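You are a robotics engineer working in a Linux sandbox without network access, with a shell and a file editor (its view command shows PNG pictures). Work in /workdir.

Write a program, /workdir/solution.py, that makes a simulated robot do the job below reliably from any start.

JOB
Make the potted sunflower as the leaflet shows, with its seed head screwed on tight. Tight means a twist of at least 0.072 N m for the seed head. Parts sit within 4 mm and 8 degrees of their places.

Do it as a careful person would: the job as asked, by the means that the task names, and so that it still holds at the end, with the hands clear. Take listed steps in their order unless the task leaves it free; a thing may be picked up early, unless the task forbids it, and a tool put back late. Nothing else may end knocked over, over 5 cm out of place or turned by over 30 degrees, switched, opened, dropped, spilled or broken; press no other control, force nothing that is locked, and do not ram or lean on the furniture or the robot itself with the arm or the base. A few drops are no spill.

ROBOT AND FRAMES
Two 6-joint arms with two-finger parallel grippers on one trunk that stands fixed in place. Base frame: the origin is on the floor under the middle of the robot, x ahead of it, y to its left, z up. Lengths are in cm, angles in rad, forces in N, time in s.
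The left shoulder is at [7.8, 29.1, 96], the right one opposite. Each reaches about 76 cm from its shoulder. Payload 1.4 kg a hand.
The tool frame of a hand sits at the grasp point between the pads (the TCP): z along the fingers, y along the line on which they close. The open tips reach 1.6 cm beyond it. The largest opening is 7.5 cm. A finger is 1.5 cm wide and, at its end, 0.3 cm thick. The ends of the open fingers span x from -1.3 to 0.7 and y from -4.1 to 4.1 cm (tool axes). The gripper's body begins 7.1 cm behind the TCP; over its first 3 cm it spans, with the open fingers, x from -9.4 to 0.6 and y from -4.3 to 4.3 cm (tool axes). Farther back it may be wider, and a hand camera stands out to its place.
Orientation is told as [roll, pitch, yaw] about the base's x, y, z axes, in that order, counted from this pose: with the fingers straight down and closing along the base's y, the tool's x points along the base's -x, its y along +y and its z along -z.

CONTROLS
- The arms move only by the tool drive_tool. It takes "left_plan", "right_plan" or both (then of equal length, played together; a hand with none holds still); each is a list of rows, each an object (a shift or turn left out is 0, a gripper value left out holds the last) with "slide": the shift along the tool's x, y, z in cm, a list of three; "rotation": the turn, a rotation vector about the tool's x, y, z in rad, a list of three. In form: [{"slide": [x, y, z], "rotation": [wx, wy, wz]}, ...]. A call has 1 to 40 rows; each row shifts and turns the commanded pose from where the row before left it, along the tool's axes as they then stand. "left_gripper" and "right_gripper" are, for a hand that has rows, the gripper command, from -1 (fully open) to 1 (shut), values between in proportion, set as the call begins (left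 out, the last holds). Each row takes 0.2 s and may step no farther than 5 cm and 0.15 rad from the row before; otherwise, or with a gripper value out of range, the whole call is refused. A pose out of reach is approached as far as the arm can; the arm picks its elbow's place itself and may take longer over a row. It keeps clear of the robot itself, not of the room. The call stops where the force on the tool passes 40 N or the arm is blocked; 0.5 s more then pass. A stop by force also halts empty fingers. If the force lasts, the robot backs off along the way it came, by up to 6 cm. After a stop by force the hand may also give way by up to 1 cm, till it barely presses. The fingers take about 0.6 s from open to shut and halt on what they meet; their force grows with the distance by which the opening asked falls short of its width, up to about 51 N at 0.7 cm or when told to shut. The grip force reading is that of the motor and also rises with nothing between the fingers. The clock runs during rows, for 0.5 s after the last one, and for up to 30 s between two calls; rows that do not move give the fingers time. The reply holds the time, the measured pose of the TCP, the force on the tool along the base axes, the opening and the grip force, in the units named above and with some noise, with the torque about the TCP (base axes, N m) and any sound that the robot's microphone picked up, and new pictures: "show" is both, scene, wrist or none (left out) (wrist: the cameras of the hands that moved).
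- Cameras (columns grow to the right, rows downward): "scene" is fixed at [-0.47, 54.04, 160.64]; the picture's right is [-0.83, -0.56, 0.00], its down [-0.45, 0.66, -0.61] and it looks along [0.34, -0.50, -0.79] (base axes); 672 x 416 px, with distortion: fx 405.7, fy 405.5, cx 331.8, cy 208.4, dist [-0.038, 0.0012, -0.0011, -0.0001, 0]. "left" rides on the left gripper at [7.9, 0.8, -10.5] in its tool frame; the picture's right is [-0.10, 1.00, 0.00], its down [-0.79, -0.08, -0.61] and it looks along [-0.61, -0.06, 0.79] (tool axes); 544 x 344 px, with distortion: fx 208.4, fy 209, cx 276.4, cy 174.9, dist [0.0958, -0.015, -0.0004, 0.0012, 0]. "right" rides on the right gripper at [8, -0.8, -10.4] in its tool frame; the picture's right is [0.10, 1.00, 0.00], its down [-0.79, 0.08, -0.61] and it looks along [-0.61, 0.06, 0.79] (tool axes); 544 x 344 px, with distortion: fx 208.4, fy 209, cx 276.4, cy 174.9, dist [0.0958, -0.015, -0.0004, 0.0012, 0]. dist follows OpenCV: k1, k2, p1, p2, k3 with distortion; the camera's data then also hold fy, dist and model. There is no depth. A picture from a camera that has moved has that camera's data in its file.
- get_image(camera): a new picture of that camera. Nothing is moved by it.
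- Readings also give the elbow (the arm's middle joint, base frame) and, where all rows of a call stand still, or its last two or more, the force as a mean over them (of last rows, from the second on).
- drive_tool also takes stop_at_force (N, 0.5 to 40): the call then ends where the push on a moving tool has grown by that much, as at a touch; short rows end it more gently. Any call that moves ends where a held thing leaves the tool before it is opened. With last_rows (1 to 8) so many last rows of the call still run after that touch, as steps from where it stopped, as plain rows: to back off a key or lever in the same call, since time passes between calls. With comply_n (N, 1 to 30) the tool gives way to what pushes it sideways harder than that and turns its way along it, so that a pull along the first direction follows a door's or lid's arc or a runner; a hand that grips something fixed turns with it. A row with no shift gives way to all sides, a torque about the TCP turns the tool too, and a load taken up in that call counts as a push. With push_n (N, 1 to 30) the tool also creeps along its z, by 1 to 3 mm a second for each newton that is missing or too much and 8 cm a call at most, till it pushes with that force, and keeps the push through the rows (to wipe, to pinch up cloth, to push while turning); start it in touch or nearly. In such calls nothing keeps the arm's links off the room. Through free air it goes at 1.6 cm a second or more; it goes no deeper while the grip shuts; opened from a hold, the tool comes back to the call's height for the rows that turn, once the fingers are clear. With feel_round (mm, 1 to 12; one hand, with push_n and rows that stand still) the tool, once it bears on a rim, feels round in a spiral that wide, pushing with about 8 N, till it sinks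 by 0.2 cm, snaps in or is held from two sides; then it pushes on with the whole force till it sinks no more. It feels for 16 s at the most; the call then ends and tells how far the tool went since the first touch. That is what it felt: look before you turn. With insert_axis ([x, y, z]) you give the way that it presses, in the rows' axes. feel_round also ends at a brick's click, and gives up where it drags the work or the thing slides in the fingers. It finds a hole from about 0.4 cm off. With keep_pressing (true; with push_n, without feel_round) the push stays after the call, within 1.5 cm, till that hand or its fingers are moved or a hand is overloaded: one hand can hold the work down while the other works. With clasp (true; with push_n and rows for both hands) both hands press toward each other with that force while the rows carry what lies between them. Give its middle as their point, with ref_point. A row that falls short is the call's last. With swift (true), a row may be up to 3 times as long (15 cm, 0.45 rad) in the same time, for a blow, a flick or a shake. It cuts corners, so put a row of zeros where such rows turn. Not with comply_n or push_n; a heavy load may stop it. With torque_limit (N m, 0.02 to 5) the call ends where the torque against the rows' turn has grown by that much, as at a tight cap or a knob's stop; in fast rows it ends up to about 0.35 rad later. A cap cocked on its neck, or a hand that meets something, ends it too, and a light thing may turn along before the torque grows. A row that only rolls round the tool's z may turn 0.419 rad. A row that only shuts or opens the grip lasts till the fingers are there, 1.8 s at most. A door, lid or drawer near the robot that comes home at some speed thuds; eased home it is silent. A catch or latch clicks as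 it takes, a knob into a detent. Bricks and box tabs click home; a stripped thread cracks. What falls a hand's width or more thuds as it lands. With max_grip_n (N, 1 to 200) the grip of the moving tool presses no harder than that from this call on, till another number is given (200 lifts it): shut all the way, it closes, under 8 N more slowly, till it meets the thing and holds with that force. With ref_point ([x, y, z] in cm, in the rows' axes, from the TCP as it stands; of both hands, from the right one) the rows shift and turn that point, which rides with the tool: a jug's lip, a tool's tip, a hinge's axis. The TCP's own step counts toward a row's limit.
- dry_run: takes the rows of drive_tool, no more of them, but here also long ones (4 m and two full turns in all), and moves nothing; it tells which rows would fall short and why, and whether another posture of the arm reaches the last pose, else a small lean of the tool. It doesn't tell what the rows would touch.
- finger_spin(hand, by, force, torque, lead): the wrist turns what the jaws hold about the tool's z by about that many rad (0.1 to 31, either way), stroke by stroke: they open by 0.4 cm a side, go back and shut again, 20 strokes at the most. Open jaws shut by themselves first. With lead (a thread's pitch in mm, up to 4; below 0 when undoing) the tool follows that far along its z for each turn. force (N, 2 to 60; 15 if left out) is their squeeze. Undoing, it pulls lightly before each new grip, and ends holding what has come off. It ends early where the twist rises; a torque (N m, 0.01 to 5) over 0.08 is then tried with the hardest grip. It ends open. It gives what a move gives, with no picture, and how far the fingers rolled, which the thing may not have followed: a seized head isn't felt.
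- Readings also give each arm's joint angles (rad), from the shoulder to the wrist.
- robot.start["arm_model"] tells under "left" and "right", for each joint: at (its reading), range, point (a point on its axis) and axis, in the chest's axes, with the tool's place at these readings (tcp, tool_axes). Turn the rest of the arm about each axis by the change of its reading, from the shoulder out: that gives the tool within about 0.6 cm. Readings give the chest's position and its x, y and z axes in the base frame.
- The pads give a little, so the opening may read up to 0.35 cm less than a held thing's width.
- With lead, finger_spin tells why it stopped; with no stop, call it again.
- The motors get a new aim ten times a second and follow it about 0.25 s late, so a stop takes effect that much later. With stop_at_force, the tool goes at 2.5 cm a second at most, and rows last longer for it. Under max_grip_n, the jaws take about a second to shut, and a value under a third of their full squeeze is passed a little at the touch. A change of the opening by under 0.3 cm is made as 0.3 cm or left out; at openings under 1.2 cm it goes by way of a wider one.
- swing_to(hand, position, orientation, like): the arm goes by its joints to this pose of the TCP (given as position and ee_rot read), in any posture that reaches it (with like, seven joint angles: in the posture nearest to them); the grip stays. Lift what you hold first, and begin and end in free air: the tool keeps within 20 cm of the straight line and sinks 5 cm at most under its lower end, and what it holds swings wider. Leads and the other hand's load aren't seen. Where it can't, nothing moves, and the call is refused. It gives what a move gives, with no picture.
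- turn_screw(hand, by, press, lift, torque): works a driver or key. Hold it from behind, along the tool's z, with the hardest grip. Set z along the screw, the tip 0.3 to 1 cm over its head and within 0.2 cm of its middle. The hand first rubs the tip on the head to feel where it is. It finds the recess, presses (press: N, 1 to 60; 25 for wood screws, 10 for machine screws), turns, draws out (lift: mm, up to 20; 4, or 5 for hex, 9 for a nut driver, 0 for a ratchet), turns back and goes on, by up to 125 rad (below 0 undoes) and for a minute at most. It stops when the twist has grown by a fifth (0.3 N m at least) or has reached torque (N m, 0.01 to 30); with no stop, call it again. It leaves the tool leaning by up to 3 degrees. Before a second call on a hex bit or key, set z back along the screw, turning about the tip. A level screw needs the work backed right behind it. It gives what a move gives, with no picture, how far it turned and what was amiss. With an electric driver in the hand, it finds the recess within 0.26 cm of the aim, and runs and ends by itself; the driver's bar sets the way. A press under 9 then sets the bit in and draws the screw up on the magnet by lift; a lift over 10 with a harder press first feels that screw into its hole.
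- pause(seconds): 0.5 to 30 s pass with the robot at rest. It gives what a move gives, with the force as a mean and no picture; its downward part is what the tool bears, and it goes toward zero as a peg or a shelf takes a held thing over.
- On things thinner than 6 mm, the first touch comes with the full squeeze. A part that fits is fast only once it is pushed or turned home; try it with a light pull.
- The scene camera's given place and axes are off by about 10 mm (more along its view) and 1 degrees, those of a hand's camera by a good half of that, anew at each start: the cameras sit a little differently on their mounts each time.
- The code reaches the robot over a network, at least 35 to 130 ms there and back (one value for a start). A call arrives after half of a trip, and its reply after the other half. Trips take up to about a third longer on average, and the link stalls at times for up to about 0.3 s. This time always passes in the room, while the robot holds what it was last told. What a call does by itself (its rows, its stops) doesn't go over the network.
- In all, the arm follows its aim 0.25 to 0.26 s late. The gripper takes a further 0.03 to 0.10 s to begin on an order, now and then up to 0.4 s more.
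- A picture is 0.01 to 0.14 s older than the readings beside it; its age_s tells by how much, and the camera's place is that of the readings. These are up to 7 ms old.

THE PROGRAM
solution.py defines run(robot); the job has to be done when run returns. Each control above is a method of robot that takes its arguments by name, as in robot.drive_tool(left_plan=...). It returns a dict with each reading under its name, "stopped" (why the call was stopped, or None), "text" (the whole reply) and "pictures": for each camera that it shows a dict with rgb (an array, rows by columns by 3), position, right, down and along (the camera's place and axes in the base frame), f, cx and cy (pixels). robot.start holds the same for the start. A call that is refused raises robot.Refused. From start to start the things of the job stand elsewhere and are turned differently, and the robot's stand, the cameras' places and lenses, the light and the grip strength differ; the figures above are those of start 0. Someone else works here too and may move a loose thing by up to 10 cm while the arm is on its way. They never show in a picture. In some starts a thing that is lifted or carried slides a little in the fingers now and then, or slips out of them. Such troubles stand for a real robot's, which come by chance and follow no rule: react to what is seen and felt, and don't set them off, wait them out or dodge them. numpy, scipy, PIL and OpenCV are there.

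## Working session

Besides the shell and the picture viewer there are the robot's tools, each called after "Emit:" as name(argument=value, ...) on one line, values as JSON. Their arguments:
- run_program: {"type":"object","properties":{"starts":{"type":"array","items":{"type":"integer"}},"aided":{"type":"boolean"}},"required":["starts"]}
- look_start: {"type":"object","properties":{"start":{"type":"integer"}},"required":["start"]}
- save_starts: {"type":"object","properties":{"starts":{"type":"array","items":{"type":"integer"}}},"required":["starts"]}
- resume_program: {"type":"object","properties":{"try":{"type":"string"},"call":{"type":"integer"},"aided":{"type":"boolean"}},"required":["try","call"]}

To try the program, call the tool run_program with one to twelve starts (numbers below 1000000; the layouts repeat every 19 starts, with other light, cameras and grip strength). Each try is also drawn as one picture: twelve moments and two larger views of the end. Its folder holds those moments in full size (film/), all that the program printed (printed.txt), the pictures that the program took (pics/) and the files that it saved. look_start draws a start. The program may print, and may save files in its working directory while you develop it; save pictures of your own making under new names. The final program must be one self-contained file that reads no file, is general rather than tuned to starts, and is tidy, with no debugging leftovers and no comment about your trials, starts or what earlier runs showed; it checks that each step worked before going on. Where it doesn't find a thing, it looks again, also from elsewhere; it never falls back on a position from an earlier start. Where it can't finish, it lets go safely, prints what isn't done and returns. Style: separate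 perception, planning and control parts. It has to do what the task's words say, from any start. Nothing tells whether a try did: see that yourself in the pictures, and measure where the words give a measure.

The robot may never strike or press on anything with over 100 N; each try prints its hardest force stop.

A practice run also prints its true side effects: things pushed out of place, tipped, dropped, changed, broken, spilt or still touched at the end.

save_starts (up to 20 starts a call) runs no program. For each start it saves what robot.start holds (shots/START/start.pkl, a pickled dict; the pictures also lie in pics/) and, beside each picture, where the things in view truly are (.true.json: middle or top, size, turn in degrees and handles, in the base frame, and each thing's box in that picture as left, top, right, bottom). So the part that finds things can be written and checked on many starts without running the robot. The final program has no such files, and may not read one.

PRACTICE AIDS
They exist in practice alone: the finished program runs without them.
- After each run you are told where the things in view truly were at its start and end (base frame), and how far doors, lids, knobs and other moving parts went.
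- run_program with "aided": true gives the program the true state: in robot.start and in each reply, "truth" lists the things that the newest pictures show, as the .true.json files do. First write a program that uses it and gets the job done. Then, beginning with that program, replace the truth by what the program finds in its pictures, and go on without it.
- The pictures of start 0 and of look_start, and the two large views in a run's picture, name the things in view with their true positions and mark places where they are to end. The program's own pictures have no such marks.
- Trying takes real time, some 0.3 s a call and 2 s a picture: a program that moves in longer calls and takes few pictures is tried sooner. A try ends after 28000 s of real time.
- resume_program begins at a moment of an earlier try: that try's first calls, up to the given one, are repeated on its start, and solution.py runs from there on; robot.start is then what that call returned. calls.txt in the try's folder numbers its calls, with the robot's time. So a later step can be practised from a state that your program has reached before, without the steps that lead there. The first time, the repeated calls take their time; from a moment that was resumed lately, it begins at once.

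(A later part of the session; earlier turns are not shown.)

Emit:
run_program(starts=[60,63,65,68,70], aided=true)

```text
start 60: the program ran to its end; ended at 360 s after 187 calls; force stops 0; side effects: none; picture: runs/039_start60/film.png
truly, at the start (base frame, cm): plaster-filled flower pot middle [50.0, -3.7, 79.4], turned 121.0 degrees; sunflower stem middle [48.1, -41.5, 85.6], turned -100.0 degrees; leaf pair middle [38.6, -22.7, 76.9], turned -123.0 degrees; calyx middle [48.7, 16.0, 76.4], turned -82.0 degrees; large petal ring middle [35.3, 31.3, 76.6], turned -159.0 degrees; small petal ring middle [52.9, -28.2, 76.6], turned 168.0 degrees; seed head middle [35.2, 17.4, 76.7], turned 108.0 degrees; stem board middle [45.3, -31.8, 76.7], turned -100.0 degrees; petal board middle [43.1, 23.8, 75.7], turned -82.0 degrees; spare glue stick middle [57.5, 47.0, 75.3], turned -86.0 degrees; glue gun plug middle [30.8, -60.0, 60.0], turned -90.0 degrees
truly, at the end (base frame, cm): plaster-filled flower pot middle [41.1, 0.3, 79.4], turned 124.0 degrees; sunflower stem middle [41.1, 0.2, 90.4], turned -56.0 degrees; leaf pair middle [38.6, -22.8, 76.9], turned -122.0 degrees; calyx middle [48.7, 16.0, 76.4], turned -82.0 degrees; large petal ring middle [35.3, 31.3, 76.6], turned -159.0 degrees; small petal ring middle [52.9, -28.3, 76.6], turned 168.0 degrees; seed head middle [35.2, 17.4, 76.7], turned 108.0 degrees; petal board middle [43.1, 23.8, 75.7], turned -82.0 degrees; stem board middle [45.4, -31.9, 76.7], turned -100.0 degrees; spare glue stick middle [57.5, 47.0, 75.3], turned -86.0 degrees; green floral tape roll middle [61.0, 34.5, 75.6], turned -90.0 degrees
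truly, parts that move: glue gun switch turns from -12 (shut) to 12 (open) degrees: 12 at the start, 12 to 12 on the way, 12 at the end
  ! TEST DROP stem 48 0.38 [ 45.93 -20.65  84.05]
Mishap: a part slipped out of the right hand.
Mishap: a pose is out of the right arm's reach.
END ['step 1 done: call 187 clock [359.5] cpu 13'] []

start 63: the program ran to its end; ended at 709 s after 583 calls; force stops 0; side effects: none; picture: runs/039_start63/film.png
truly, at the start (base frame, cm): plaster-filled flower pot middle [47.5, 1.5, 79.4], turned -90.0 degrees; sunflower stem middle [49.2, -29.8, 85.6], turned -81.0 degrees; leaf pair middle [38.4, -34.3, 76.9], turned 58.0 degrees; calyx middle [41.9, 17.8, 76.4], turned 16.0 degrees; large petal ring middle [36.9, 39.6, 76.7], turned 144.0 degrees; small petal ring middle [43.1, -10.6, 76.6], turned 174.0 degrees; seed head middle [32.4, 2.9, 75.9], turned -114.0 degrees; petal board middle [39.7, 30.9, 75.7], turned -90.0 degrees; stem board middle [43.3, -21.6, 76.7], turned -81.0 degrees; glue gun plug middle [25.8, -55.0, 60.0], turned -90.0 degrees; green floral tape roll middle [56.0, 39.5, 75.6], turned -90.0 degrees
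truly, at the end (base frame, cm): plaster-filled flower pot middle [47.5, 1.5, 79.4], turned -90.0 degrees; sunflower stem middle [47.6, 1.5, 90.4], turned -2.0 degrees; leaf pair middle [38.4, -34.3, 76.9], turned 58.0 degrees; calyx middle [41.9, 17.8, 76.4], turned 16.0 degrees; large petal ring middle [36.9, 39.6, 76.7], turned 144.0 degrees; small petal ring middle [44.3, -16.1, 77.0], turned 179.0 degrees; seed head middle [32.4, 2.9, 75.9], turned -114.0 degrees; petal board middle [39.7, 30.9, 75.7], turned -90.0 degrees; stem board middle [43.3, -21.6, 76.7], turned -81.0 degrees; green floral tape roll middle [56.0, 39.5, 75.6], turned -90.0 degrees; spare glue stick middle [52.5, 52.0, 75.3], turned -86.0 degrees
  ! TEST DROP stem 39 0.48 [ 45.94 -13.57  84.2 ]
Mishap: a part slipped out of the right hand.
Mishap: a pose is out of the right arm's reach.
Mishap: a pose is out of the right arm's reach.
END ['step 1 done: call 583 clock [709.2] cpu 28'] []

start 65: the program ran to its end; ended at 311 s after 179 calls; force stops 0; side effects: none; picture: runs/039_start65/film.png
truly, at the start (base frame, cm): plaster-filled flower pot middle [44.8, -4.4, 79.4], turned -100.0 degrees; sunflower stem middle [37.8, -36.5, 85.6], turned -90.0 degrees; leaf pair middle [36.7, -42.2, 76.5], turned -178.0 degrees; calyx middle [38.0, 7.7, 76.4], turned 165.0 degrees; large petal ring middle [23.9, 31.2, 76.6], turned 72.0 degrees; small petal ring middle [42.0, -22.2, 76.6], turned 112.0 degrees; seed head middle [26.4, 14.8, 76.7], turned 140.0 degrees; petal board middle [31.1, 20.3, 75.7], turned -90.0 degrees; stem board middle [33.3, -27.5, 76.7], turned -90.0 degrees; sunflower leaflet middle [63.1, -5.2, 87.0], turned -89.0 degrees; green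 floral tape roll middle [51.0, 34.5, 75.6], turned -90.0 degrees
truly, at the end (base frame, cm): plaster-filled flower pot middle [34.7, -6.4, 79.4], turned -101.0 degrees; sunflower stem middle [34.7, -6.4, 90.4], turned -102.0 degrees; leaf pair middle [36.7, -42.2, 76.5], turned -178.0 degrees; calyx middle [38.0, 7.7, 76.4], turned 165.0 degrees; large petal ring middle [23.9, 31.2, 76.6], turned 72.0 degrees; small petal ring middle [42.0, -22.2, 76.6], turned 112.0 degrees; seed head middle [26.4, 14.8, 76.7], turned 140.0 degrees; stem board middle [33.3, -27.5, 76.7], turned -90.0 degrees; petal board middle [31.1, 20.3, 75.7], turned -90.0 degrees; green floral tape roll middle [51.0, 34.5, 75.6], turned -90.0 degrees; spare glue stick middle [47.5, 47.0, 75.3], turned -86.0 degrees; pliers middle [54.8, 44.8, 75.8], turned -80.0 degrees
  ! TEST DROP stem 48 0.07 [ 37.37 -34.1   80.94]
Mishap: a part slipped out of the right hand.
END ['step 1 done: call 179 clock [310.9] cpu 10'] []

start 68: the program ran to its end; ended at 665 s after 451 calls; force stops 0; side effects: none; picture: runs/039_start68/film.png
truly, at the start (base frame, cm): plaster-filled flower pot middle [45.6, -9.8, 79.4], turned -93.0 degrees; sunflower stem middle [35.0, -47.5, 85.6], turned -93.0 degrees; leaf pair middle [23.5, -44.5, 76.9], turned -178.0 degrees; calyx middle [37.1, 2.5, 76.4], turned 42.0 degrees; large petal ring middle [27.2, 22.6, 76.6], turned -75.0 degrees; small petal ring middle [31.2, -34.2, 76.6], turned 73.0 degrees; seed head middle [40.6, 19.8, 76.7], turned 57.0 degrees; petal board middle [33.2, 14.2, 75.7], turned -87.0 degrees; stem board middle [31.0, -38.2, 76.7], turned -93.0 degrees; sunflower leaflet middle [63.9, -9.8, 87.0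], turned -84.0 degrees; green floral tape roll middle [51.0, 29.5, 75.6], turned -90.0 degrees
truly, at the end (base frame, cm): plaster-filled flower pot middle [34.7, -8.5, 79.4], turned -97.0 degrees; sunflower stem middle [34.7, -8.5, 90.4], turned -97.0 degrees; leaf pair middle [23.5, -44.5, 76.9], turned -178.0 degrees; large petal ring middle [27.2, 22.6, 76.6], turned -75.0 degrees; small petal ring middle [31.2, -34.2, 76.6], turned 73.0 degrees; stem board middle [31.0, -38.2, 76.7], turned -93.0 degrees; petal board middle [33.2, 14.2, 75.7], turned -87.0 degrees
Mishap: the stem was not seen.
  ! TEST DROP stem 76 0.28 [ 37.79 -33.38  83.69]
Mishap: a part slipped out of the right hand.
Mishap: a pose is out of the right arm's reach.
Mishap: a pose is out of the right arm's reach.
END ['step 1 done: call 451 clock [665.2] cpu 29'] []

start 70: the program ran to its end; ended at 743 s after 289 calls; force stops 0; side effects: sun stem on the floor; picture: runs/039_start70/film.png
truly, at the start (base frame, cm): plaster-filled flower pot middle [54.0, 11.6, 79.4], turned 51.0 degrees; sunflower stem middle [51.4, -20.6, 85.6], turned -90.0 degrees; leaf pair middle [40.4, -24.7, 76.9], turned -171.0 degrees; calyx middle [33.8, 25.6, 76.1], turned 148.0 degrees; large petal ring middle [36.7, 50.3, 76.6], turned 121.0 degrees; small petal ring middle [52.2, -10.7, 76.6], turned -35.0 degrees; seed head middle [35.5, 37.6, 76.7], turned -160.0 degrees; petal board middle [42.3, 38.9, 75.7], turned -81.0 degrees; stem board middle [46.9, -11.7, 76.7], turned -90.0 degrees; glue gun plug middle [30.8, -45.0, 60.0], turned -90.0 degrees
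truly, at the end (base frame, cm): plaster-filled flower pot middle [36.5, -9.4, 79.4], turned 38.0 degrees; sunflower stem middle [16.4, -31.5, 0.8], turned -121.0 degrees; leaf pair middle [47.1, -38.4, 76.9], turned -149.0 degrees; calyx middle [33.8, 25.6, 76.1], turned 148.0 degrees; large petal ring middle [36.7, 50.3, 76.6], turned 121.0 degrees; small petal ring middle [52.7, -21.0, 76.6], turned -12.0 degrees; seed head middle [35.5, 37.6, 76.7], turned -160.0 degrees; petal board middle [42.3, 38.9, 75.7], turned -81.0 degrees; stem board middle [48.2, -23.9, 76.7], turned -67.0 degrees; glue gun plug middle [30.8, -45.0, 60.0], turned -90.0 degrees
  ! TEST DROP stem 48 0.91 [36.98  6.76 85.74]
Mishap: a part slipped out of the right hand.
Mishap: the stem is nowhere to be seen.
  ! 104 stopped in row 14 (right hand): the held thing left the tool; the commanded pose is now the measured one []
  ~ 104 heard: thud, thud
Mishap: the right arm was stopped on its way.
Mishap: neither hand can take the stem to its seat.
Mishap: the stem is nowhere to be seen.
Mishap: the stem is nowhere to be seen.
Mishap: the stem is nowhere to be seen.
Mishap: the stem is nowhere to be seen.
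END <run_path>.Trouble: it kept going wrong with the stem ['olution.py", line 2208, in run', 'ion.py", line 2101, in persist']
END ['step 0 done: call 22 clock [28.7] cpu 7'] []
```

```bash
cd /workdir/runs; head -24 039_start68/out.txt | cut -c1-170; echo; grep -v "^line" 039_start70/out.txt | sed -n 8,45p | cut -c1-170; echo; grep -v "^line" 039_start63/out.txt | sed -n 12,75p | cut -c1-190
```

```text
fingers [  8.48   0.88 -10.89] [  8.5    0.86 -10.97] [0.73 0.94 0.88 0.03 0.7  0.67 0.43]
fingers [ 7.05 -0.9  -9.83] [ 7.02 -0.98 -9.76] [0.92 0.71 0.94 0.35 0.41 0.91 0.8 ]
search pot [([45.6, -8.9, 74.8], 0.01, 0.9), ([51.7, -4.9, 74.9], 0.0, 0.03)]
search stem [([34.2, -45.5, 75.7], 0.01, 0.45), ([36.1, -48.0, 75.8], 0.01, 0.45), ([72.8, -47.1, 75.7], 1.58, 0.35)]
search leaf pair [([23.9, -44.0, 75.6], 0.03, 0.9), ([65.2, -45.3, 75.6], 0.38, 0.25), ([65.1, -45.2, 75.0], 0.39, 0.23)]
search calyx [([36.9, 3.3, 75.6], 0.03, 0.88), ([21.4, -44.0, 75.5], 0.27, 0.66), ([21.3, -43.9, 75.5], 0.31, 0.62)]
search large petal ring [([26.7, 23.4, 75.6], 0.01, 0.79)]
search small petal ring [([31.4, -33.7, 75.7], 0.02, 0.82)]
search seed head [([40.5, 20.7, 75.2], 0.12, 0.95), ([18.1, -45.7, 75.5], 0.41, 0.54), ([18.2, -45.3, 75.6], 0.44, 0.54)]
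step 0 done: call 22 clock [28.2] cpu 7
Mishap: the stem was not seen.
search pot [([45.5, -8.8, 74.8], 0.01, 0.9), ([50.3, -3.6, 75.0], 0.0, 0.06)]
search stem [([35.9, -47.9, 75.8], 0.01, 0.53), ([43.4, -58.1, 76.2], 1.4, 0.51), ([34.1, -45.4, 75.8], 0.01, 0.49)]
search stem [([35.9, -47.9, 75.8], 0.01, 0.53), ([43.4, -58.1, 76.2], 1.4, 0.51), ([34.1, -45.4, 75.8], 0.01, 0.49)]
search stem [([35.9, -47.9, 75.8], 0.01, 0.53), ([43.4, -58.1, 76.2], 1.4, 0.51), ([34.1, -45.4, 75.8], 0.01, 0.49)]
search stem [([35.3, -47.1, 75.8], 0.01, 0.74), ([43.4, -58.0, 78.0], 1.51, 0.46), ([35.3, -47.3, 77.3], 1.44, 0.37)]
pinch [(array([4.5, 6.7, 0.4]), array([37.23, -3.2 , 77.94])), (array([ 4.3, -8.7, -1.3]), array([ 37.25, -12.37,  78.21]))]
pull to [33.99 -7.83 75.  ]
take stem right 4.8 0.8
  pick 2 [-0.17  0.25 -0.1 ] [ 1.9  0.5 -1. ]
  corner [-0.03  0.02  8.96] 0.99
  ! TEST DROP stem 76 0.28 [ 37.79 -33.38  83.69]
Mishap: a part slipped out of the right hand.
search pot [([34.5, -7.7, 74.9], 0.01, 0.88)]

search small petal ring [([52.2, -10.7, 75.8], 0.02, 0.84)]
search seed head [([35.3, 37.8, 75.1], 0.08, 0.98), ([66.2, 61.2, 75.7], 0.51, 0.46), ([66.2, 61.2, 75.6], 0.54, 0.45)]
step 0 done: call 22 clock [28.7] cpu 7
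pinch [(array([ 4. ,  6.5, -1.9]), array([41.84, 13.08, 78.13])), (array([ 3.8, -4.6, -0.7]), array([42.11,  4.21, 78.32]))]
pull to [38.59  8.7  75.  ]
take stem right 5.5 0.8
  pick 2 [ 0.04 -0.1  -0.15] [-2.2  0.   0.4]
  corner [-0.35 -0.01  8.97] 0.96
  ! TEST DROP stem 48 0.91 [36.98  6.76 85.74]
  wide 54 0.41 0.41
foot [np.float64(0.59), np.float64(0.58), np.float64(0.63), np.float64(0.66), np.float64(0.63), np.float64(0.42)] [np.float64(0.13), np.float64(0.41), np.float64(0.6), np
  wide 56 0.42 0.47
  wide 59 0.37 0.49
Mishap: a part slipped out of the right hand.
search pot [([36.5, -9.3, 74.9], 0.01, 0.84)]
search stem [([54.5, -35.4, 76.2], 1.53, 0.36), ([40.8, -41.7, 76.0], 1.5, 0.33), ([34.0, -29.5, 75.8], 0.01, 0.18)]
search stem [([54.5, -35.4, 76.2], 1.53, 0.36), ([40.8, -41.7, 76.0], 1.5, 0.33), ([34.0, -29.5, 75.8], 0.01, 0.18)]
search stem [([56.2, 47.9, 77.3], 1.91, 0.46), ([54.2, -35.5, 76.5], 1.57, 0.38), ([40.6, -41.6, 76.1], 1.49, 0.35)]
search stem [([54.3, -35.4, 76.6], 1.66, 0.32), ([57.6, 44.6, 76.7], 1.79, 0.25), ([42.2, -41.3, 75.5], 1.41, 0.24)]
search stem [([54.0, -34.9, 76.3], 1.5, 0.32), ([41.8, -41.9, 76.6], 1.61, 0.23), ([57.7, 44.7, 76.9], 1.84, 0.2)]
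search stem [([54.0, -34.9, 76.3], 1.5, 0.32), ([41.8, -41.9, 76.6], 1.61, 0.23), ([34.0, 35.6, 76.2], 1.49, 0.18)]
search stem [([54.0, -34.9, 76.3], 1.5, 0.32), ([41.8, -41.9, 76.6], 1.61, 0.23), ([33.6, 19.8, 76.6], 1.76, 0.2)]
search stem [([54.0, -34.9, 76.3], 1.5, 0.32), ([41.8, -41.9, 76.6], 1.61, 0.23), ([21.5, -30.0, 76.2], 1.56, 0.17)]
search stem [([54.0, -34.9, 76.3], 1.5, 0.32), ([33.2, 20.9, 76.7], 1.9, 0.29), ([41.8, -41.9, 76.6], 1.61, 0.23)]
Mishap: the stem is nowhere to be seen.
  ! 104 stopped in row 14 (right hand): the held thing left the tool; the commanded pose is now the measured one []
  ~ 104 heard: thud, thud
Mishap: the right arm was stopped on its way.
search pot [([36.6, -9.3, 74.9], 0.01, 0.92)]
search stem [([56.3, 49.0, 76.9], 2.06, 0.56), ([54.6, -35.5, 75.9], 1.51, 0.36), ([41.7, -41.5, 76.3], 1.59, 0.33)]
Mishap: neither hand can take the stem to its seat.
search pot [([36.5, -9.3, 74.8], 0.01, 0.93)]
search stem [([54.8, -35.6, 75.8], 1.5, 0.37), ([41.8, -41.8, 76.1], 1.59, 0.32), ([51.6, -63.5, 75.9], 0.0, 0.23)]
search stem [([54.8, -35.6, 75.8], 1.5, 0.37), ([41.8, -41.8, 76.1], 1.59, 0.32), ([51.6, -63.5, 75.9], 0.0, 0.23)]
search stem [([41.1, -42.1, 76.1], 1.5, 0.35), ([54.6, -35.5, 76.0], 1.49, 0.34), ([57.8, 44.8, 76.8], 1.86, 0.24)]
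search stem [([54.2, -34.9, 76.0], 1.51, 0.3), ([41.9, -41.8, 76.6], 1.62, 0.26), ([39.2, -52.1, 76.3], 1.56, 0.25)]
search stem [([53.9, -34.8, 76.3], 1.5, 0.29), ([41.9, -42.0, 76.6], 1.61, 0.26), ([57.6, 44.3, 76.9], 1.82, 0.21)]
search stem [([53.9, -34.8, 76.3], 1.5, 0.29), ([41.9, -42.0, 76.6], 1.61, 0.26), ([46.0, -40.6, 75.7], 1.23, 0.16)]

  pick 2 [ 0.02  0.28 -0.04] [-2.6 -0.2 -0.3]
  corner [0.05 0.02 8.96] 0.99
  ! TEST DROP stem 39 0.48 [ 45.94 -13.57  84.2 ]
Mishap: a part slipped out of the right hand.
search pot [([47.5, 1.0, 75.0], 0.01, 0.93)]
search stem [([48.6, -14.4, 76.3], 1.47, 0.85), ([42.4, -28.9, 76.6], 1.69, 0.43), ([34.5, -41.3, 76.1], 1.47, 0.4)]
aside stem right -inf 2.187237108364002 [ 36.42 -17.41  76.6 ] [ 0.92 -0.4  -0.  ]
  pick 8 [-0.07  0.2  -0.12] [-0.1 -0.3  0.8]
  corner [ 0.66 -0.05  5.07] 1.58
take stem right 5.5 1.3
  pick 7 [ 0.12 -0.26  0.33] [-0.7 -0.6  4.4]
  corner [0.02 0.04 5.45] 1.58
foot [np.float64(0.8), np.float64(0.79), np.float64(0.79), np.float64(0.83), np.float64(0.82), np.float64(0.82)] [np.float64(-0.25), np.float64(0.37), np.float64(0.39), np.float64(0.46), np.
dip 2.500000000000001 [0.16 0.13 2.63] [-4.6 -0.8  5.9]
dip 2.500000000000001 [0.02 0.11 2.66] [-4.7 -2.1  5.2]
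dip 2.500000000000001 [-0.03  0.03  2.5 ] [-3.3 -1.5  4. ]
dip 2.500000000000001 [-0.07  0.06  2.53] [-3.6 -3.1  5.3]
dip 2.500000000000001 [-0.02  0.07  2.49] [-0.9 -0.6  3.4]
dip 2.500000000000001 [0.07 0.03 2.59] [-5.2 -3.3  5.1]
  wide 253 0.53 0.56
  wide 271 0.53 0.53
  wide 275 0.51 0.49
dip 2.500000000000001 [0.07 0.06 2.76] [-2.3 -1.   2.2]
  wide 280 0.53 0.25
Mishap: a pose is out of the right arm's reach.
search pot [([47.5, 1.0, 74.9], 0.01, 0.98), ([52.6, -1.5, 75.0], 0.0, 0.04)]
foot [np.float64(0.79), np.float64(0.82), np.float64(0.82), np.float64(0.7), np.float64(0.8), np.float64(0.8)] [np.float64(-0.26), np.float64(0.35), np.float64(0.37), np.float64(0.54), np.fl
dip 2.500000000000001 [0.07 0.07 2.52] [-3.  -1.5  4.9]
dip 2.500000000000001 [0.15 0.07 2.54] [-3.3 -2.1  5.6]
dip 2.500000000000001 [0.06 0.01 2.62] [-3.2 -1.2  4.7]
dip 2.500000000000001 [-0.04  0.09  2.61] [-4.2 -2.7  4.8]
dip 2.500000000000001 [-0.01  0.03  2.53] [-2.8 -0.6  4. ]
dip 2.500000000000001 [0.06 0.06 2.78] [-3.7 -0.9  5.1]
  wide 486 0.51 0.49
  wide 489 0.46 0.48
  wide 496 0.47 0.48
  wide 500 0.47 0.47
dip 2.500000000000001 [-0.06  0.13  2.42] [-1.  -0.2  2.5]
  wide 506 0.52 0.25
Mishap: a pose is out of the right arm's reach.
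search pot [([47.5, 1.0, 74.9], 0.01, 0.95), ([54.1, -3.5, 75.0], 0.0, 0.05)]
take stem right 5.6 1.3
  pick 7 [-0.11 -0.05  0.06] [-2.7 -0.1  2.9]
  corner [0.28 0.1  5.31] 1.61
foot [np.float64(0.8), np.float64(0.67), np.float64(0.34), np.float64(0.35), np.float64(0.33), np.float64(0.68)] [np.float64(0.07), np.float64(0.24), np.float64(0.47), np.float64(0.79), np.f
dip 2.500000000000001 [-0.02  0.    1.88] [ 0.4 -0.5  1. ]
stem 0.0 [0.01 0.03 0.63] [-0.01 -0.  ] [-0.8 -0.1  0.4]
stem 0.0 [0.06 0.03 0.09] [-0.01 -0.01] [ 0.  -0.9  1.8]
check stem 0.08 0.004
step 1 done: call 583 clock [709.2] cpu 28
```

View /workdir/runs/039_start70/film.png

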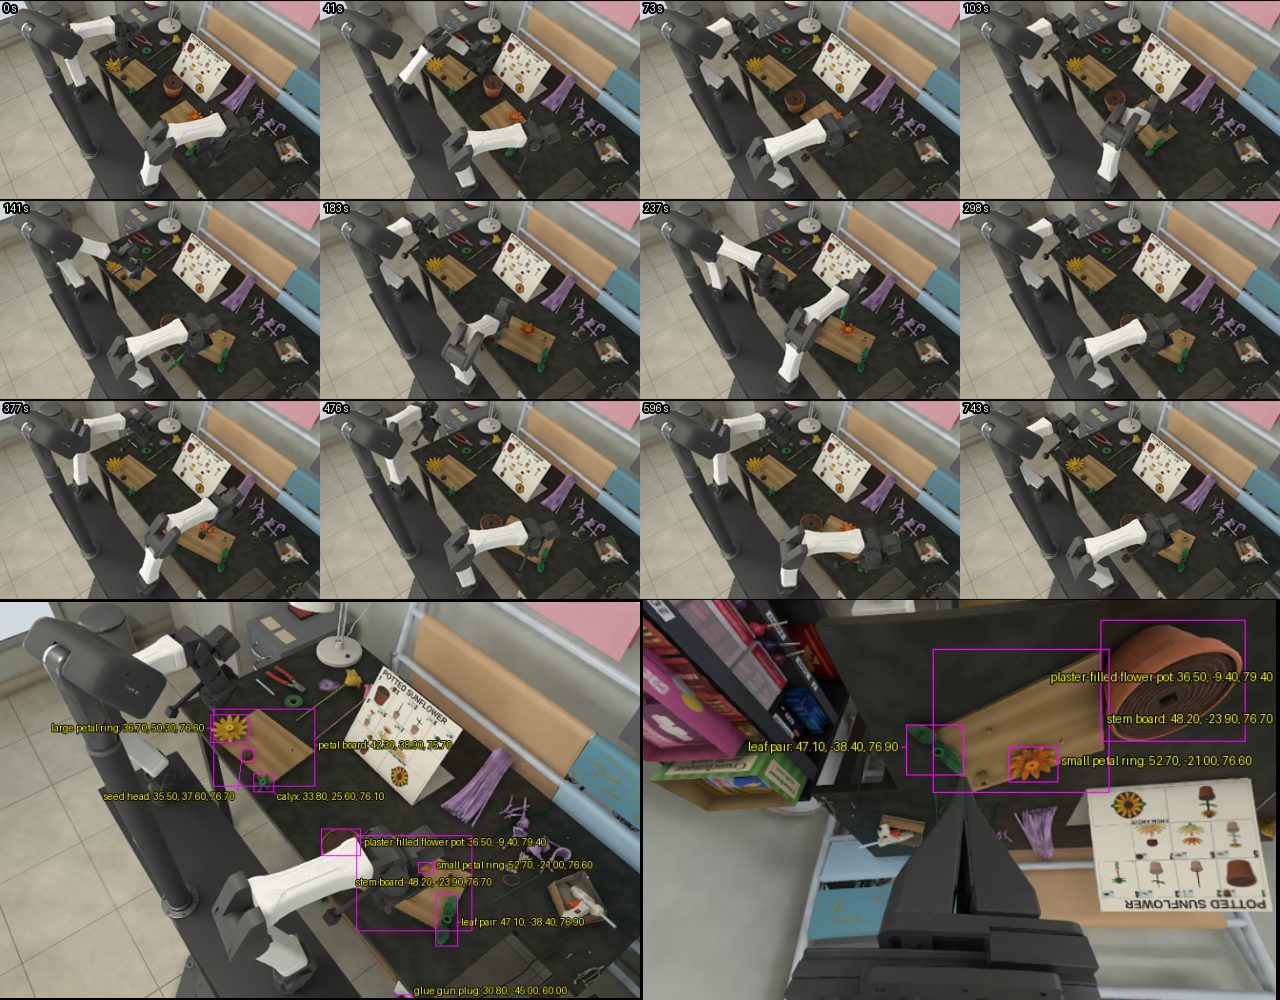

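```bash
cd /workdir/dev; wc -l p*.py; cat p7_hands.py
```

```text
   181 p0_head.py
    37 p2_shapes.py
   195 p3_vision.py
   275 p4_scene.py
   276 p5_control.py
   504 p6_plan.py
   263 p7_hands.py
   389 p8_job.py
  2120 total
# ========================================================================= guided moves

SQUEEZE = 25.0  # N


class Hands:
    """Moves of the hands that are planned round the things and steered by sight."""

    def __init__(self, robot):
        self.body, self.scene = Body(robot), Scene()
        self.planner = Planner(self.body, self.scene)
        self.taken_at = {}  # arm: where its fingers took what they hold

    def go(self, arm, q, ignoring=()):
        if q is None:
            raise Trouble(f"the {arm.name} arm has no room where it is needed")
        if not self.body.travel({arm: self.planner.route(arm, q, ignoring)}):
            raise Trouble(f"the {arm.name} arm was stopped on its way")

    def go_to(self, arm, pose):
        q, room, _ = self.planner.rate(arm, pose[None])
        self.go(arm, q[0] if room[0] > -1 else None)

    def rest(self, *arms):
        for arm in arms:
            if np.abs(arm.q - self.planner.home[arm]).max() > 0.06:
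                self.go(arm, self.planner.home[arm])
            if arm.opening > 0.2 and arm not in self.scene.held:
                self.body.set_opening({arm: 0.0})
            arm.drift = np.eye(4)

    def watch(self, holder, point, elevation, track=()):
        """Brings the other hand's camera to see point, clear of the holder and of its track of tool poses."""
        arm = self.body.other(holder)
        holder_q = np.array([holder.q, *(holder.solve(pose)[0] for pose in track)])
        self.go(arm, self.planner.watch(arm, point, elevation, holder_q))

    def fit_plant(self, views, unrest=TOUCHED, pot=POT, newest=None, turned=0.0):
        """Fits the plant, what is held and perhaps a new part's guess (kind, pose in its mate) to the views.

        Gives the Sightings, the cameras' poses and the plant's support in the view where it is least.
        """
        things, riders = self.scene.plant(pot, unrest, turned)
        if newest:
            kind, pose = newest
            things[kind] = Sighting(self.scene.mate(kind) @ pose, doubt(0.1, 1.0, 0.05, 0.005 if kind is STEM else 0.2))
            riders.append((kind, pot if kind is STEM else STEM))
        plant = list(things)
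        for arm, (kind, _) in self.scene.held.items():
            things[kind] = self.scene.in_fingers(arm, unrest.held)
            riders.append((kind, views[arm]))
        slack = np.square(unrest.camera) * doubt(1.0, 0.65, 0.022, 0.022)
        found, cameras = measure_together(things, {view: slack for view in views.values()}, unrest.reaches, riders)
        support = min(matched_share([found[kind].outlines[k] for kind in plant]) for k in range(len(views)))
        found[POT] = found.pop(pot)
        return found, cameras, support

    def adopt(self, found, cameras):
        """Takes over a fit of the plant, and corrects the arms by it."""
        for view, camera in cameras.items():
            view.arm.drift = camera @ inverse(view.camera) @ view.arm.drift
        for arm, (kind, _) in self.scene.held.items():
            self.scene.held[arm] = kind, inverse(arm.pose) @ found.pop(kind).pose
        self.scene.seen.update(found)

    def look_both(self):
        return {arm: self.body.look(arm) for arm in self.body.arms}

    def sight(self, unrest=TOUCHED, pot=POT, views=None):
        """Measures the plant and what is held with both cameras; allows for more where that does not fit."""
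        views = views or self.look_both()

        def fit(unrest, turned=0.0):
            found, cameras, support = self.fit_plant(views, unrest, pot, turned=turned)
            return min([support] + [found[kind].support for kind, _ in self.scene.held.values()]), found, cameras

        best = fit(unrest)
        if best[0] < SURE:
            turns = np.linspace(0, np.pi, 8, endpoint=False) if LEAVES in self.scene.built else [0.0]
            wider = max((fit(MOVED, turned) for turned in turns), key=lambda result: result[0])
            print("  wide", self.body.robot.n, round(best[0], 2), round(wider[0], 2))  # dbg
            best = wider if wider[0] > best[0] + 0.08 else best
        if best[0] < LIKELY:
            raise Trouble("the plant, or what is held, is not where it should be")
        self.adopt(*best[1:])
        return views

    def see_on_plant(self, kind, views, yaw=0.0):
        """Looks for a part on the plant's axis, from its seat up; tells whether it is there."""
        turns = np.arange(0, 2 * np.pi / kind.repeats - 0.1, 0.52) if kind.repeats else [0.0]
        for turned, height in product(turns, np.arange(SEATS[kind], entry_height(kind), 1.2)):
            found, cameras, support = self.fit_plant(views, newest=(kind, upright(height * UP, yaw + turned)))
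            if min(support, found[kind].support) > SURE:
                self.adopt(found, cameras)
                return True
        return False

    def observe(self, arm, kind, spread, tilt):
        """Measures a part anew with the camera of the hand that is at it."""
        scene, view, guess = self.scene, self.body.look(arm), self.scene.seen[kind].pose
        if scene.on_plant(kind, guess):
            found, cameras, _ = self.fit_plant({arm: view}, newest=(kind, inverse(scene.mate(kind)) @ guess))
        else:
            loose = doubt(spread, 0.4, 0.01, 0.001) if stands(kind, guess) else doubt(spread, 0.6 * spread, tilt, 0.1)
            found, cameras = {kind: measure(kind, [view], guess, loose, (16, 11, 7, 4, 3, 2))}, {}
        if found[kind].support < FAINT:
            raise Trouble(f"the {kind.name} is not where it was")
        self.adopt(found, cameras)
        return found[kind].pose

    def hover(self, arm, point, entry, swing, gap, within, leeway):
        """Makes one move toward holding a carried point, turned by swing, a gap over entry.

        If no move is needed, it gives how far the point has to be dipped to get there.
        """
        body, rise, drift = self.body, point[2] - entry[2], self.body.dip_drift(arm, point)
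        miss = (entry - point - drift * rise) * [1, 1, 0]
        print("line", self.body.robot.n, miss[:2], round(rise, 2), turn_vector(swing).round(3))  # dbg
        if length(miss) > 0.5 or length(turn_vector(swing)) > leeway or rise > gap + 1.5:
            target = entry + (UP - drift) * (gap + 0.55 + min(0.3 * length(miss), 0.6) * (rise < gap + 2))
            body.slide(arm, shifted(turned_about(arm.pose, point, swing), target - point), 0.5)
        elif not 0.2 + 0.5 * length(miss) < rise < gap + 0.5:
            body.dip(arm, point, rise - gap)
        elif length(miss) > within:
            body.trim(arm, point, miss, 0.7 * within)
        else:
            return rise
        return None

    def reach_round(self, arm, kind, grip):
        """Steers the open fingers round a part by sight; the hand follows its tilt where there is room to."""
        body, higher = self.body, 0.0
        for attempt in range(14):
            pose = self.observe(arm, kind, 0.7, 0.04 if kind is SEED_HEAD else 0.12)
            goal = shifted(pose @ grip, higher * UP)
            point, entry = apply(arm.pose, FINGERTIP), apply(goal, FINGERTIP)
            q, arrived = arm.solve(goal)
            if not arrived or self.planner.off_platform(arm, q) < 0.1:
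                goal = shifted(arm.pose, entry - point)
            miss = turn(-UP * heading_of(goal[:3, 1])) @ (point - entry)
            room = np.array([0.5, 0.4, 0.6] if stands(kind, pose) else [0.45, 0.8 if kind is STEM else 0.25, 0.22])
            room[2] += 0.2 * (arm.force[2] > 3)
            if np.all(np.abs(miss) < room * (1 + 0.08 * attempt)):
                print("  pick", attempt, miss, arm.force)  # dbg
                return
            if stands(kind, pose):
                body.slide(arm, backed_off(kind, pose, grip, 1.7 * (length(miss) > 3)), 0.5)
            elif arm.bears:  # a fingertip has landed: on the part, or on the bench, which it then keeps off
                print("line bears", body.robot.n, miss, arm.force)  # dbg
                higher = min(higher + np.clip(miss[2], 0.05, 0.3) * (miss[2] < 0.7), 0.4)
                self.shift(arm, 1.2 * UP)
            elif abs(body.dip_drift(arm, point) @ goal[:3, 1]) > 0.35:  # a dip would take a finger across the part
                print("line side", body.robot.n, miss)  # dbg
                body.slide(arm, shifted(goal, 1.6 * (miss[2] > 3 or miss[2] > 0.8 and abs(miss[0]) > 0.4) * UP), 0.5)
            else:
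                rise = self.hover(arm, point, entry, goal[:3, :3] @ arm.pose[:3, :3].T, 0.9, 0.15, 0.15)
                if rise:
                    body.dip(arm, point, rise)
        raise Trouble(f"the fingers could not be brought round the {kind.name}")

    def grasp(self, arm, kind, grip):
        """Takes hold of a part."""
        body, scene = self.body, self.scene
        body.set_opening({arm: 3.4 if kind is STEM else 2 * kind.radius + 1.5})
        self.go_to(arm, backed_off(kind, scene.seen[kind].pose, grip, 4.5))
        self.reach_round(arm, kind, grip)
        body.set_opening({arm: 0.0}, SQUEEZE)
        if not (0.6 < arm.opening < 1.8 if kind is STEM else -0.6 < arm.opening - 2 * kind.radius < 0.3):
            raise Trouble(f"the fingers did not close on the {kind.name}")
        scene.held[arm] = kind, inverse(arm.pose) @ self.observe(arm, kind, 0.3, 0.1)
        print("  corner", turn(-UP * yaw_of(grip)) @ apply(inverse(scene.held[arm][1]), [0.6, 0, 1.6]), arm.opening)  # dbg
        arm.held_width, self.taken_at[arm] = arm.opening, arm.pose
        del scene.seen[kind]

    def let_go(self, arm):
        """Opens the fingers and draws them back along themselves, as far as the arm's reach allows."""
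        body, scene = self.body, self.scene
        body.ease(arm)
        if arm in scene.held:
            scene.seen[scene.held[arm][0]] = scene.in_fingers(arm, 0.3)
            del scene.held[arm]
        body.set_opening({arm: min(arm.opening + 1.8, FULL_OPENING)})
        body.drive({arm: arm.solve(between(arm.pose, arm.pose @ DRAWN_BACK, 0.6))[0]})

    def shift(self, arm, shift):
        """Moves the hand in a straight line, as far as the arm's reach allows."""
        self.body.drive({arm: arm.solve(between(arm.pose, shifted(arm.pose, shift), 0.5))[0]})

    def lift_off(self, arm):
        """Lifts a part that was just taken, after drawing it out from under the pot's rim."""
        points = apply(self.scene.carried(arm), np.vstack(self.scene.held[arm][0].pieces)) - self.scene.seen[POT].point
        nearest = min(points * [1, 1, 0], key=length)
        if points[:, 2].min() < POT_HEIGHT - 2 and length(nearest) < POT_RADIUS + 1.5:
            self.shift(arm, 0.8 * UP + (POT_RADIUS + 2) * unit(nearest) - nearest)
        self.shift(arm, 5 * UP)

    def set_down(self, arm, pose):
        """Lowers the hand to this pose and lets go of what it holds."""
        self.go_to(arm, shifted(pose, 5 * UP))
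        self.body.slide(arm, pose, 0.4, free=False)
        self.let_go(arm)
        self.rest(arm)

    def put_away(self, arm):
        """Lays what a hand holds on a free place, or else where it was taken from."""
        pose = self.planner.way_down(arm)
        self.set_down(arm, self.taken_at[arm] if pose is None else pose)

    def place(self, arm, kind, height, twist=0.0):
        """Slides the held part, upright, to this height on its mate's axis."""
        part, mate = self.scene.carried(arm), self.scene.mate(kind)
        swing = turn(UP * twist) @ turn_onto(part[:3, 2], mate[:3, 2])
        goal = shifted(turned_about(arm.pose, part[:3, 3], swing), apply(mate, height * UP) - part[:3, 3])
        self.body.slide(arm, goal, 0.3, free=False)

    def height_of(self, arm, kind):
        """How high the held part is in its mate's frame."""
        return apply(inverse(self.scene.mate(kind)), self.scene.carried(arm)[:3, 3])[2]

    def sunk_in(self, arm, kind, height):
        """Whether the held part has got into, or over, the opening at this height of its mate."""
        point = apply(inverse(self.scene.mate(kind)), self.scene.carried(arm)[:3, 3])
        return length(point[:2]) < 0.5 and point[2] < height - 0.25

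    def line_up(self, arm, kind, height, within, offset, twist):
        """Brings the held part over this height on its mate's axis; gives how far over it is, or None if it is in."""
        for attempt in range(16):
            self.sight(STILL if attempt else TOUCHED, POT_HOLE if kind is STEM else POT)
            part, mate = self.scene.carried(arm), self.scene.mate(kind)
            if self.sunk_in(arm, kind, height):
                return None
            spin = wrap(yaw_of(mate) + twist - yaw_of(part), np.pi / 2) if kind is STEM else 0.0
            swing = turn(UP * spin) @ turn_onto(part[:3, 2], mate[:3, 2])
            leeway = (0.07 if kind is SEED_HEAD else 0.04) + 0.004 * attempt
            rise = self.hover(arm, part[:3, 3], apply(mate, height * UP) + offset, swing, 0.65,
                              within * (1 + 0.06 * attempt), leeway)
            if rise:
                return rise
        raise Trouble(f"the {kind.name} could not be lined up")

    def enter(self, arm, kind, height, within):
        """Sets the held part into, or over, the opening at this height of its mate, till it has sunk in."""
        for attempt, twist in enumerate((0.0, 0.1, -0.1, 0.23, -0.23, 0.38, -0.38, 0.54, -0.54, 0.7, -0.7)):
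            offset = 0.06 * (attempt > 1) * (kind is not STEM) * level(2.4 * attempt) * np.sqrt(attempt)
            rise = self.line_up(arm, kind, height, within, offset, twist)
            if rise:
                self.body.dip(arm, self.scene.carried(arm)[:3, 3], rise + (0.75 if kind is SEED_HEAD else 0.9))
                self.sight()
            if 0.12 < height - self.height_of(arm, kind) < (0.3 if kind is SEED_HEAD else 0.5):
                self.body.dip(arm, self.scene.carried(arm)[:3, 3], 0.5)
                self.sight()
            print("dip", height, apply(inverse(self.scene.mate(kind)), self.scene.carried(arm)[:3, 3]), arm.force)  # dbg
            if self.sunk_in(arm, kind, height):
                return
            self.body.dip(arm, self.scene.carried(arm)[:3, 3], min(self.height_of(arm, kind) - height, 0) - 0.6)
        raise Trouble(f"the {kind.name} would not go in")

    def swing(self, arm, grip, centre, start, end, free=False):
        """Turns a hand with this grip about the vertical through centre, from one yaw to another."""
        yaws = np.linspace(start, end, int(abs(end - start) / 0.1) + 2)[1:]
        path = arm.joints_for(np.array([upright(centre, yaw) @ grip for yaw in yaws]))
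        if not self.body.drive({arm: path}, free):
            raise Trouble(f"the {arm.name} hand was stopped in its turn")
```

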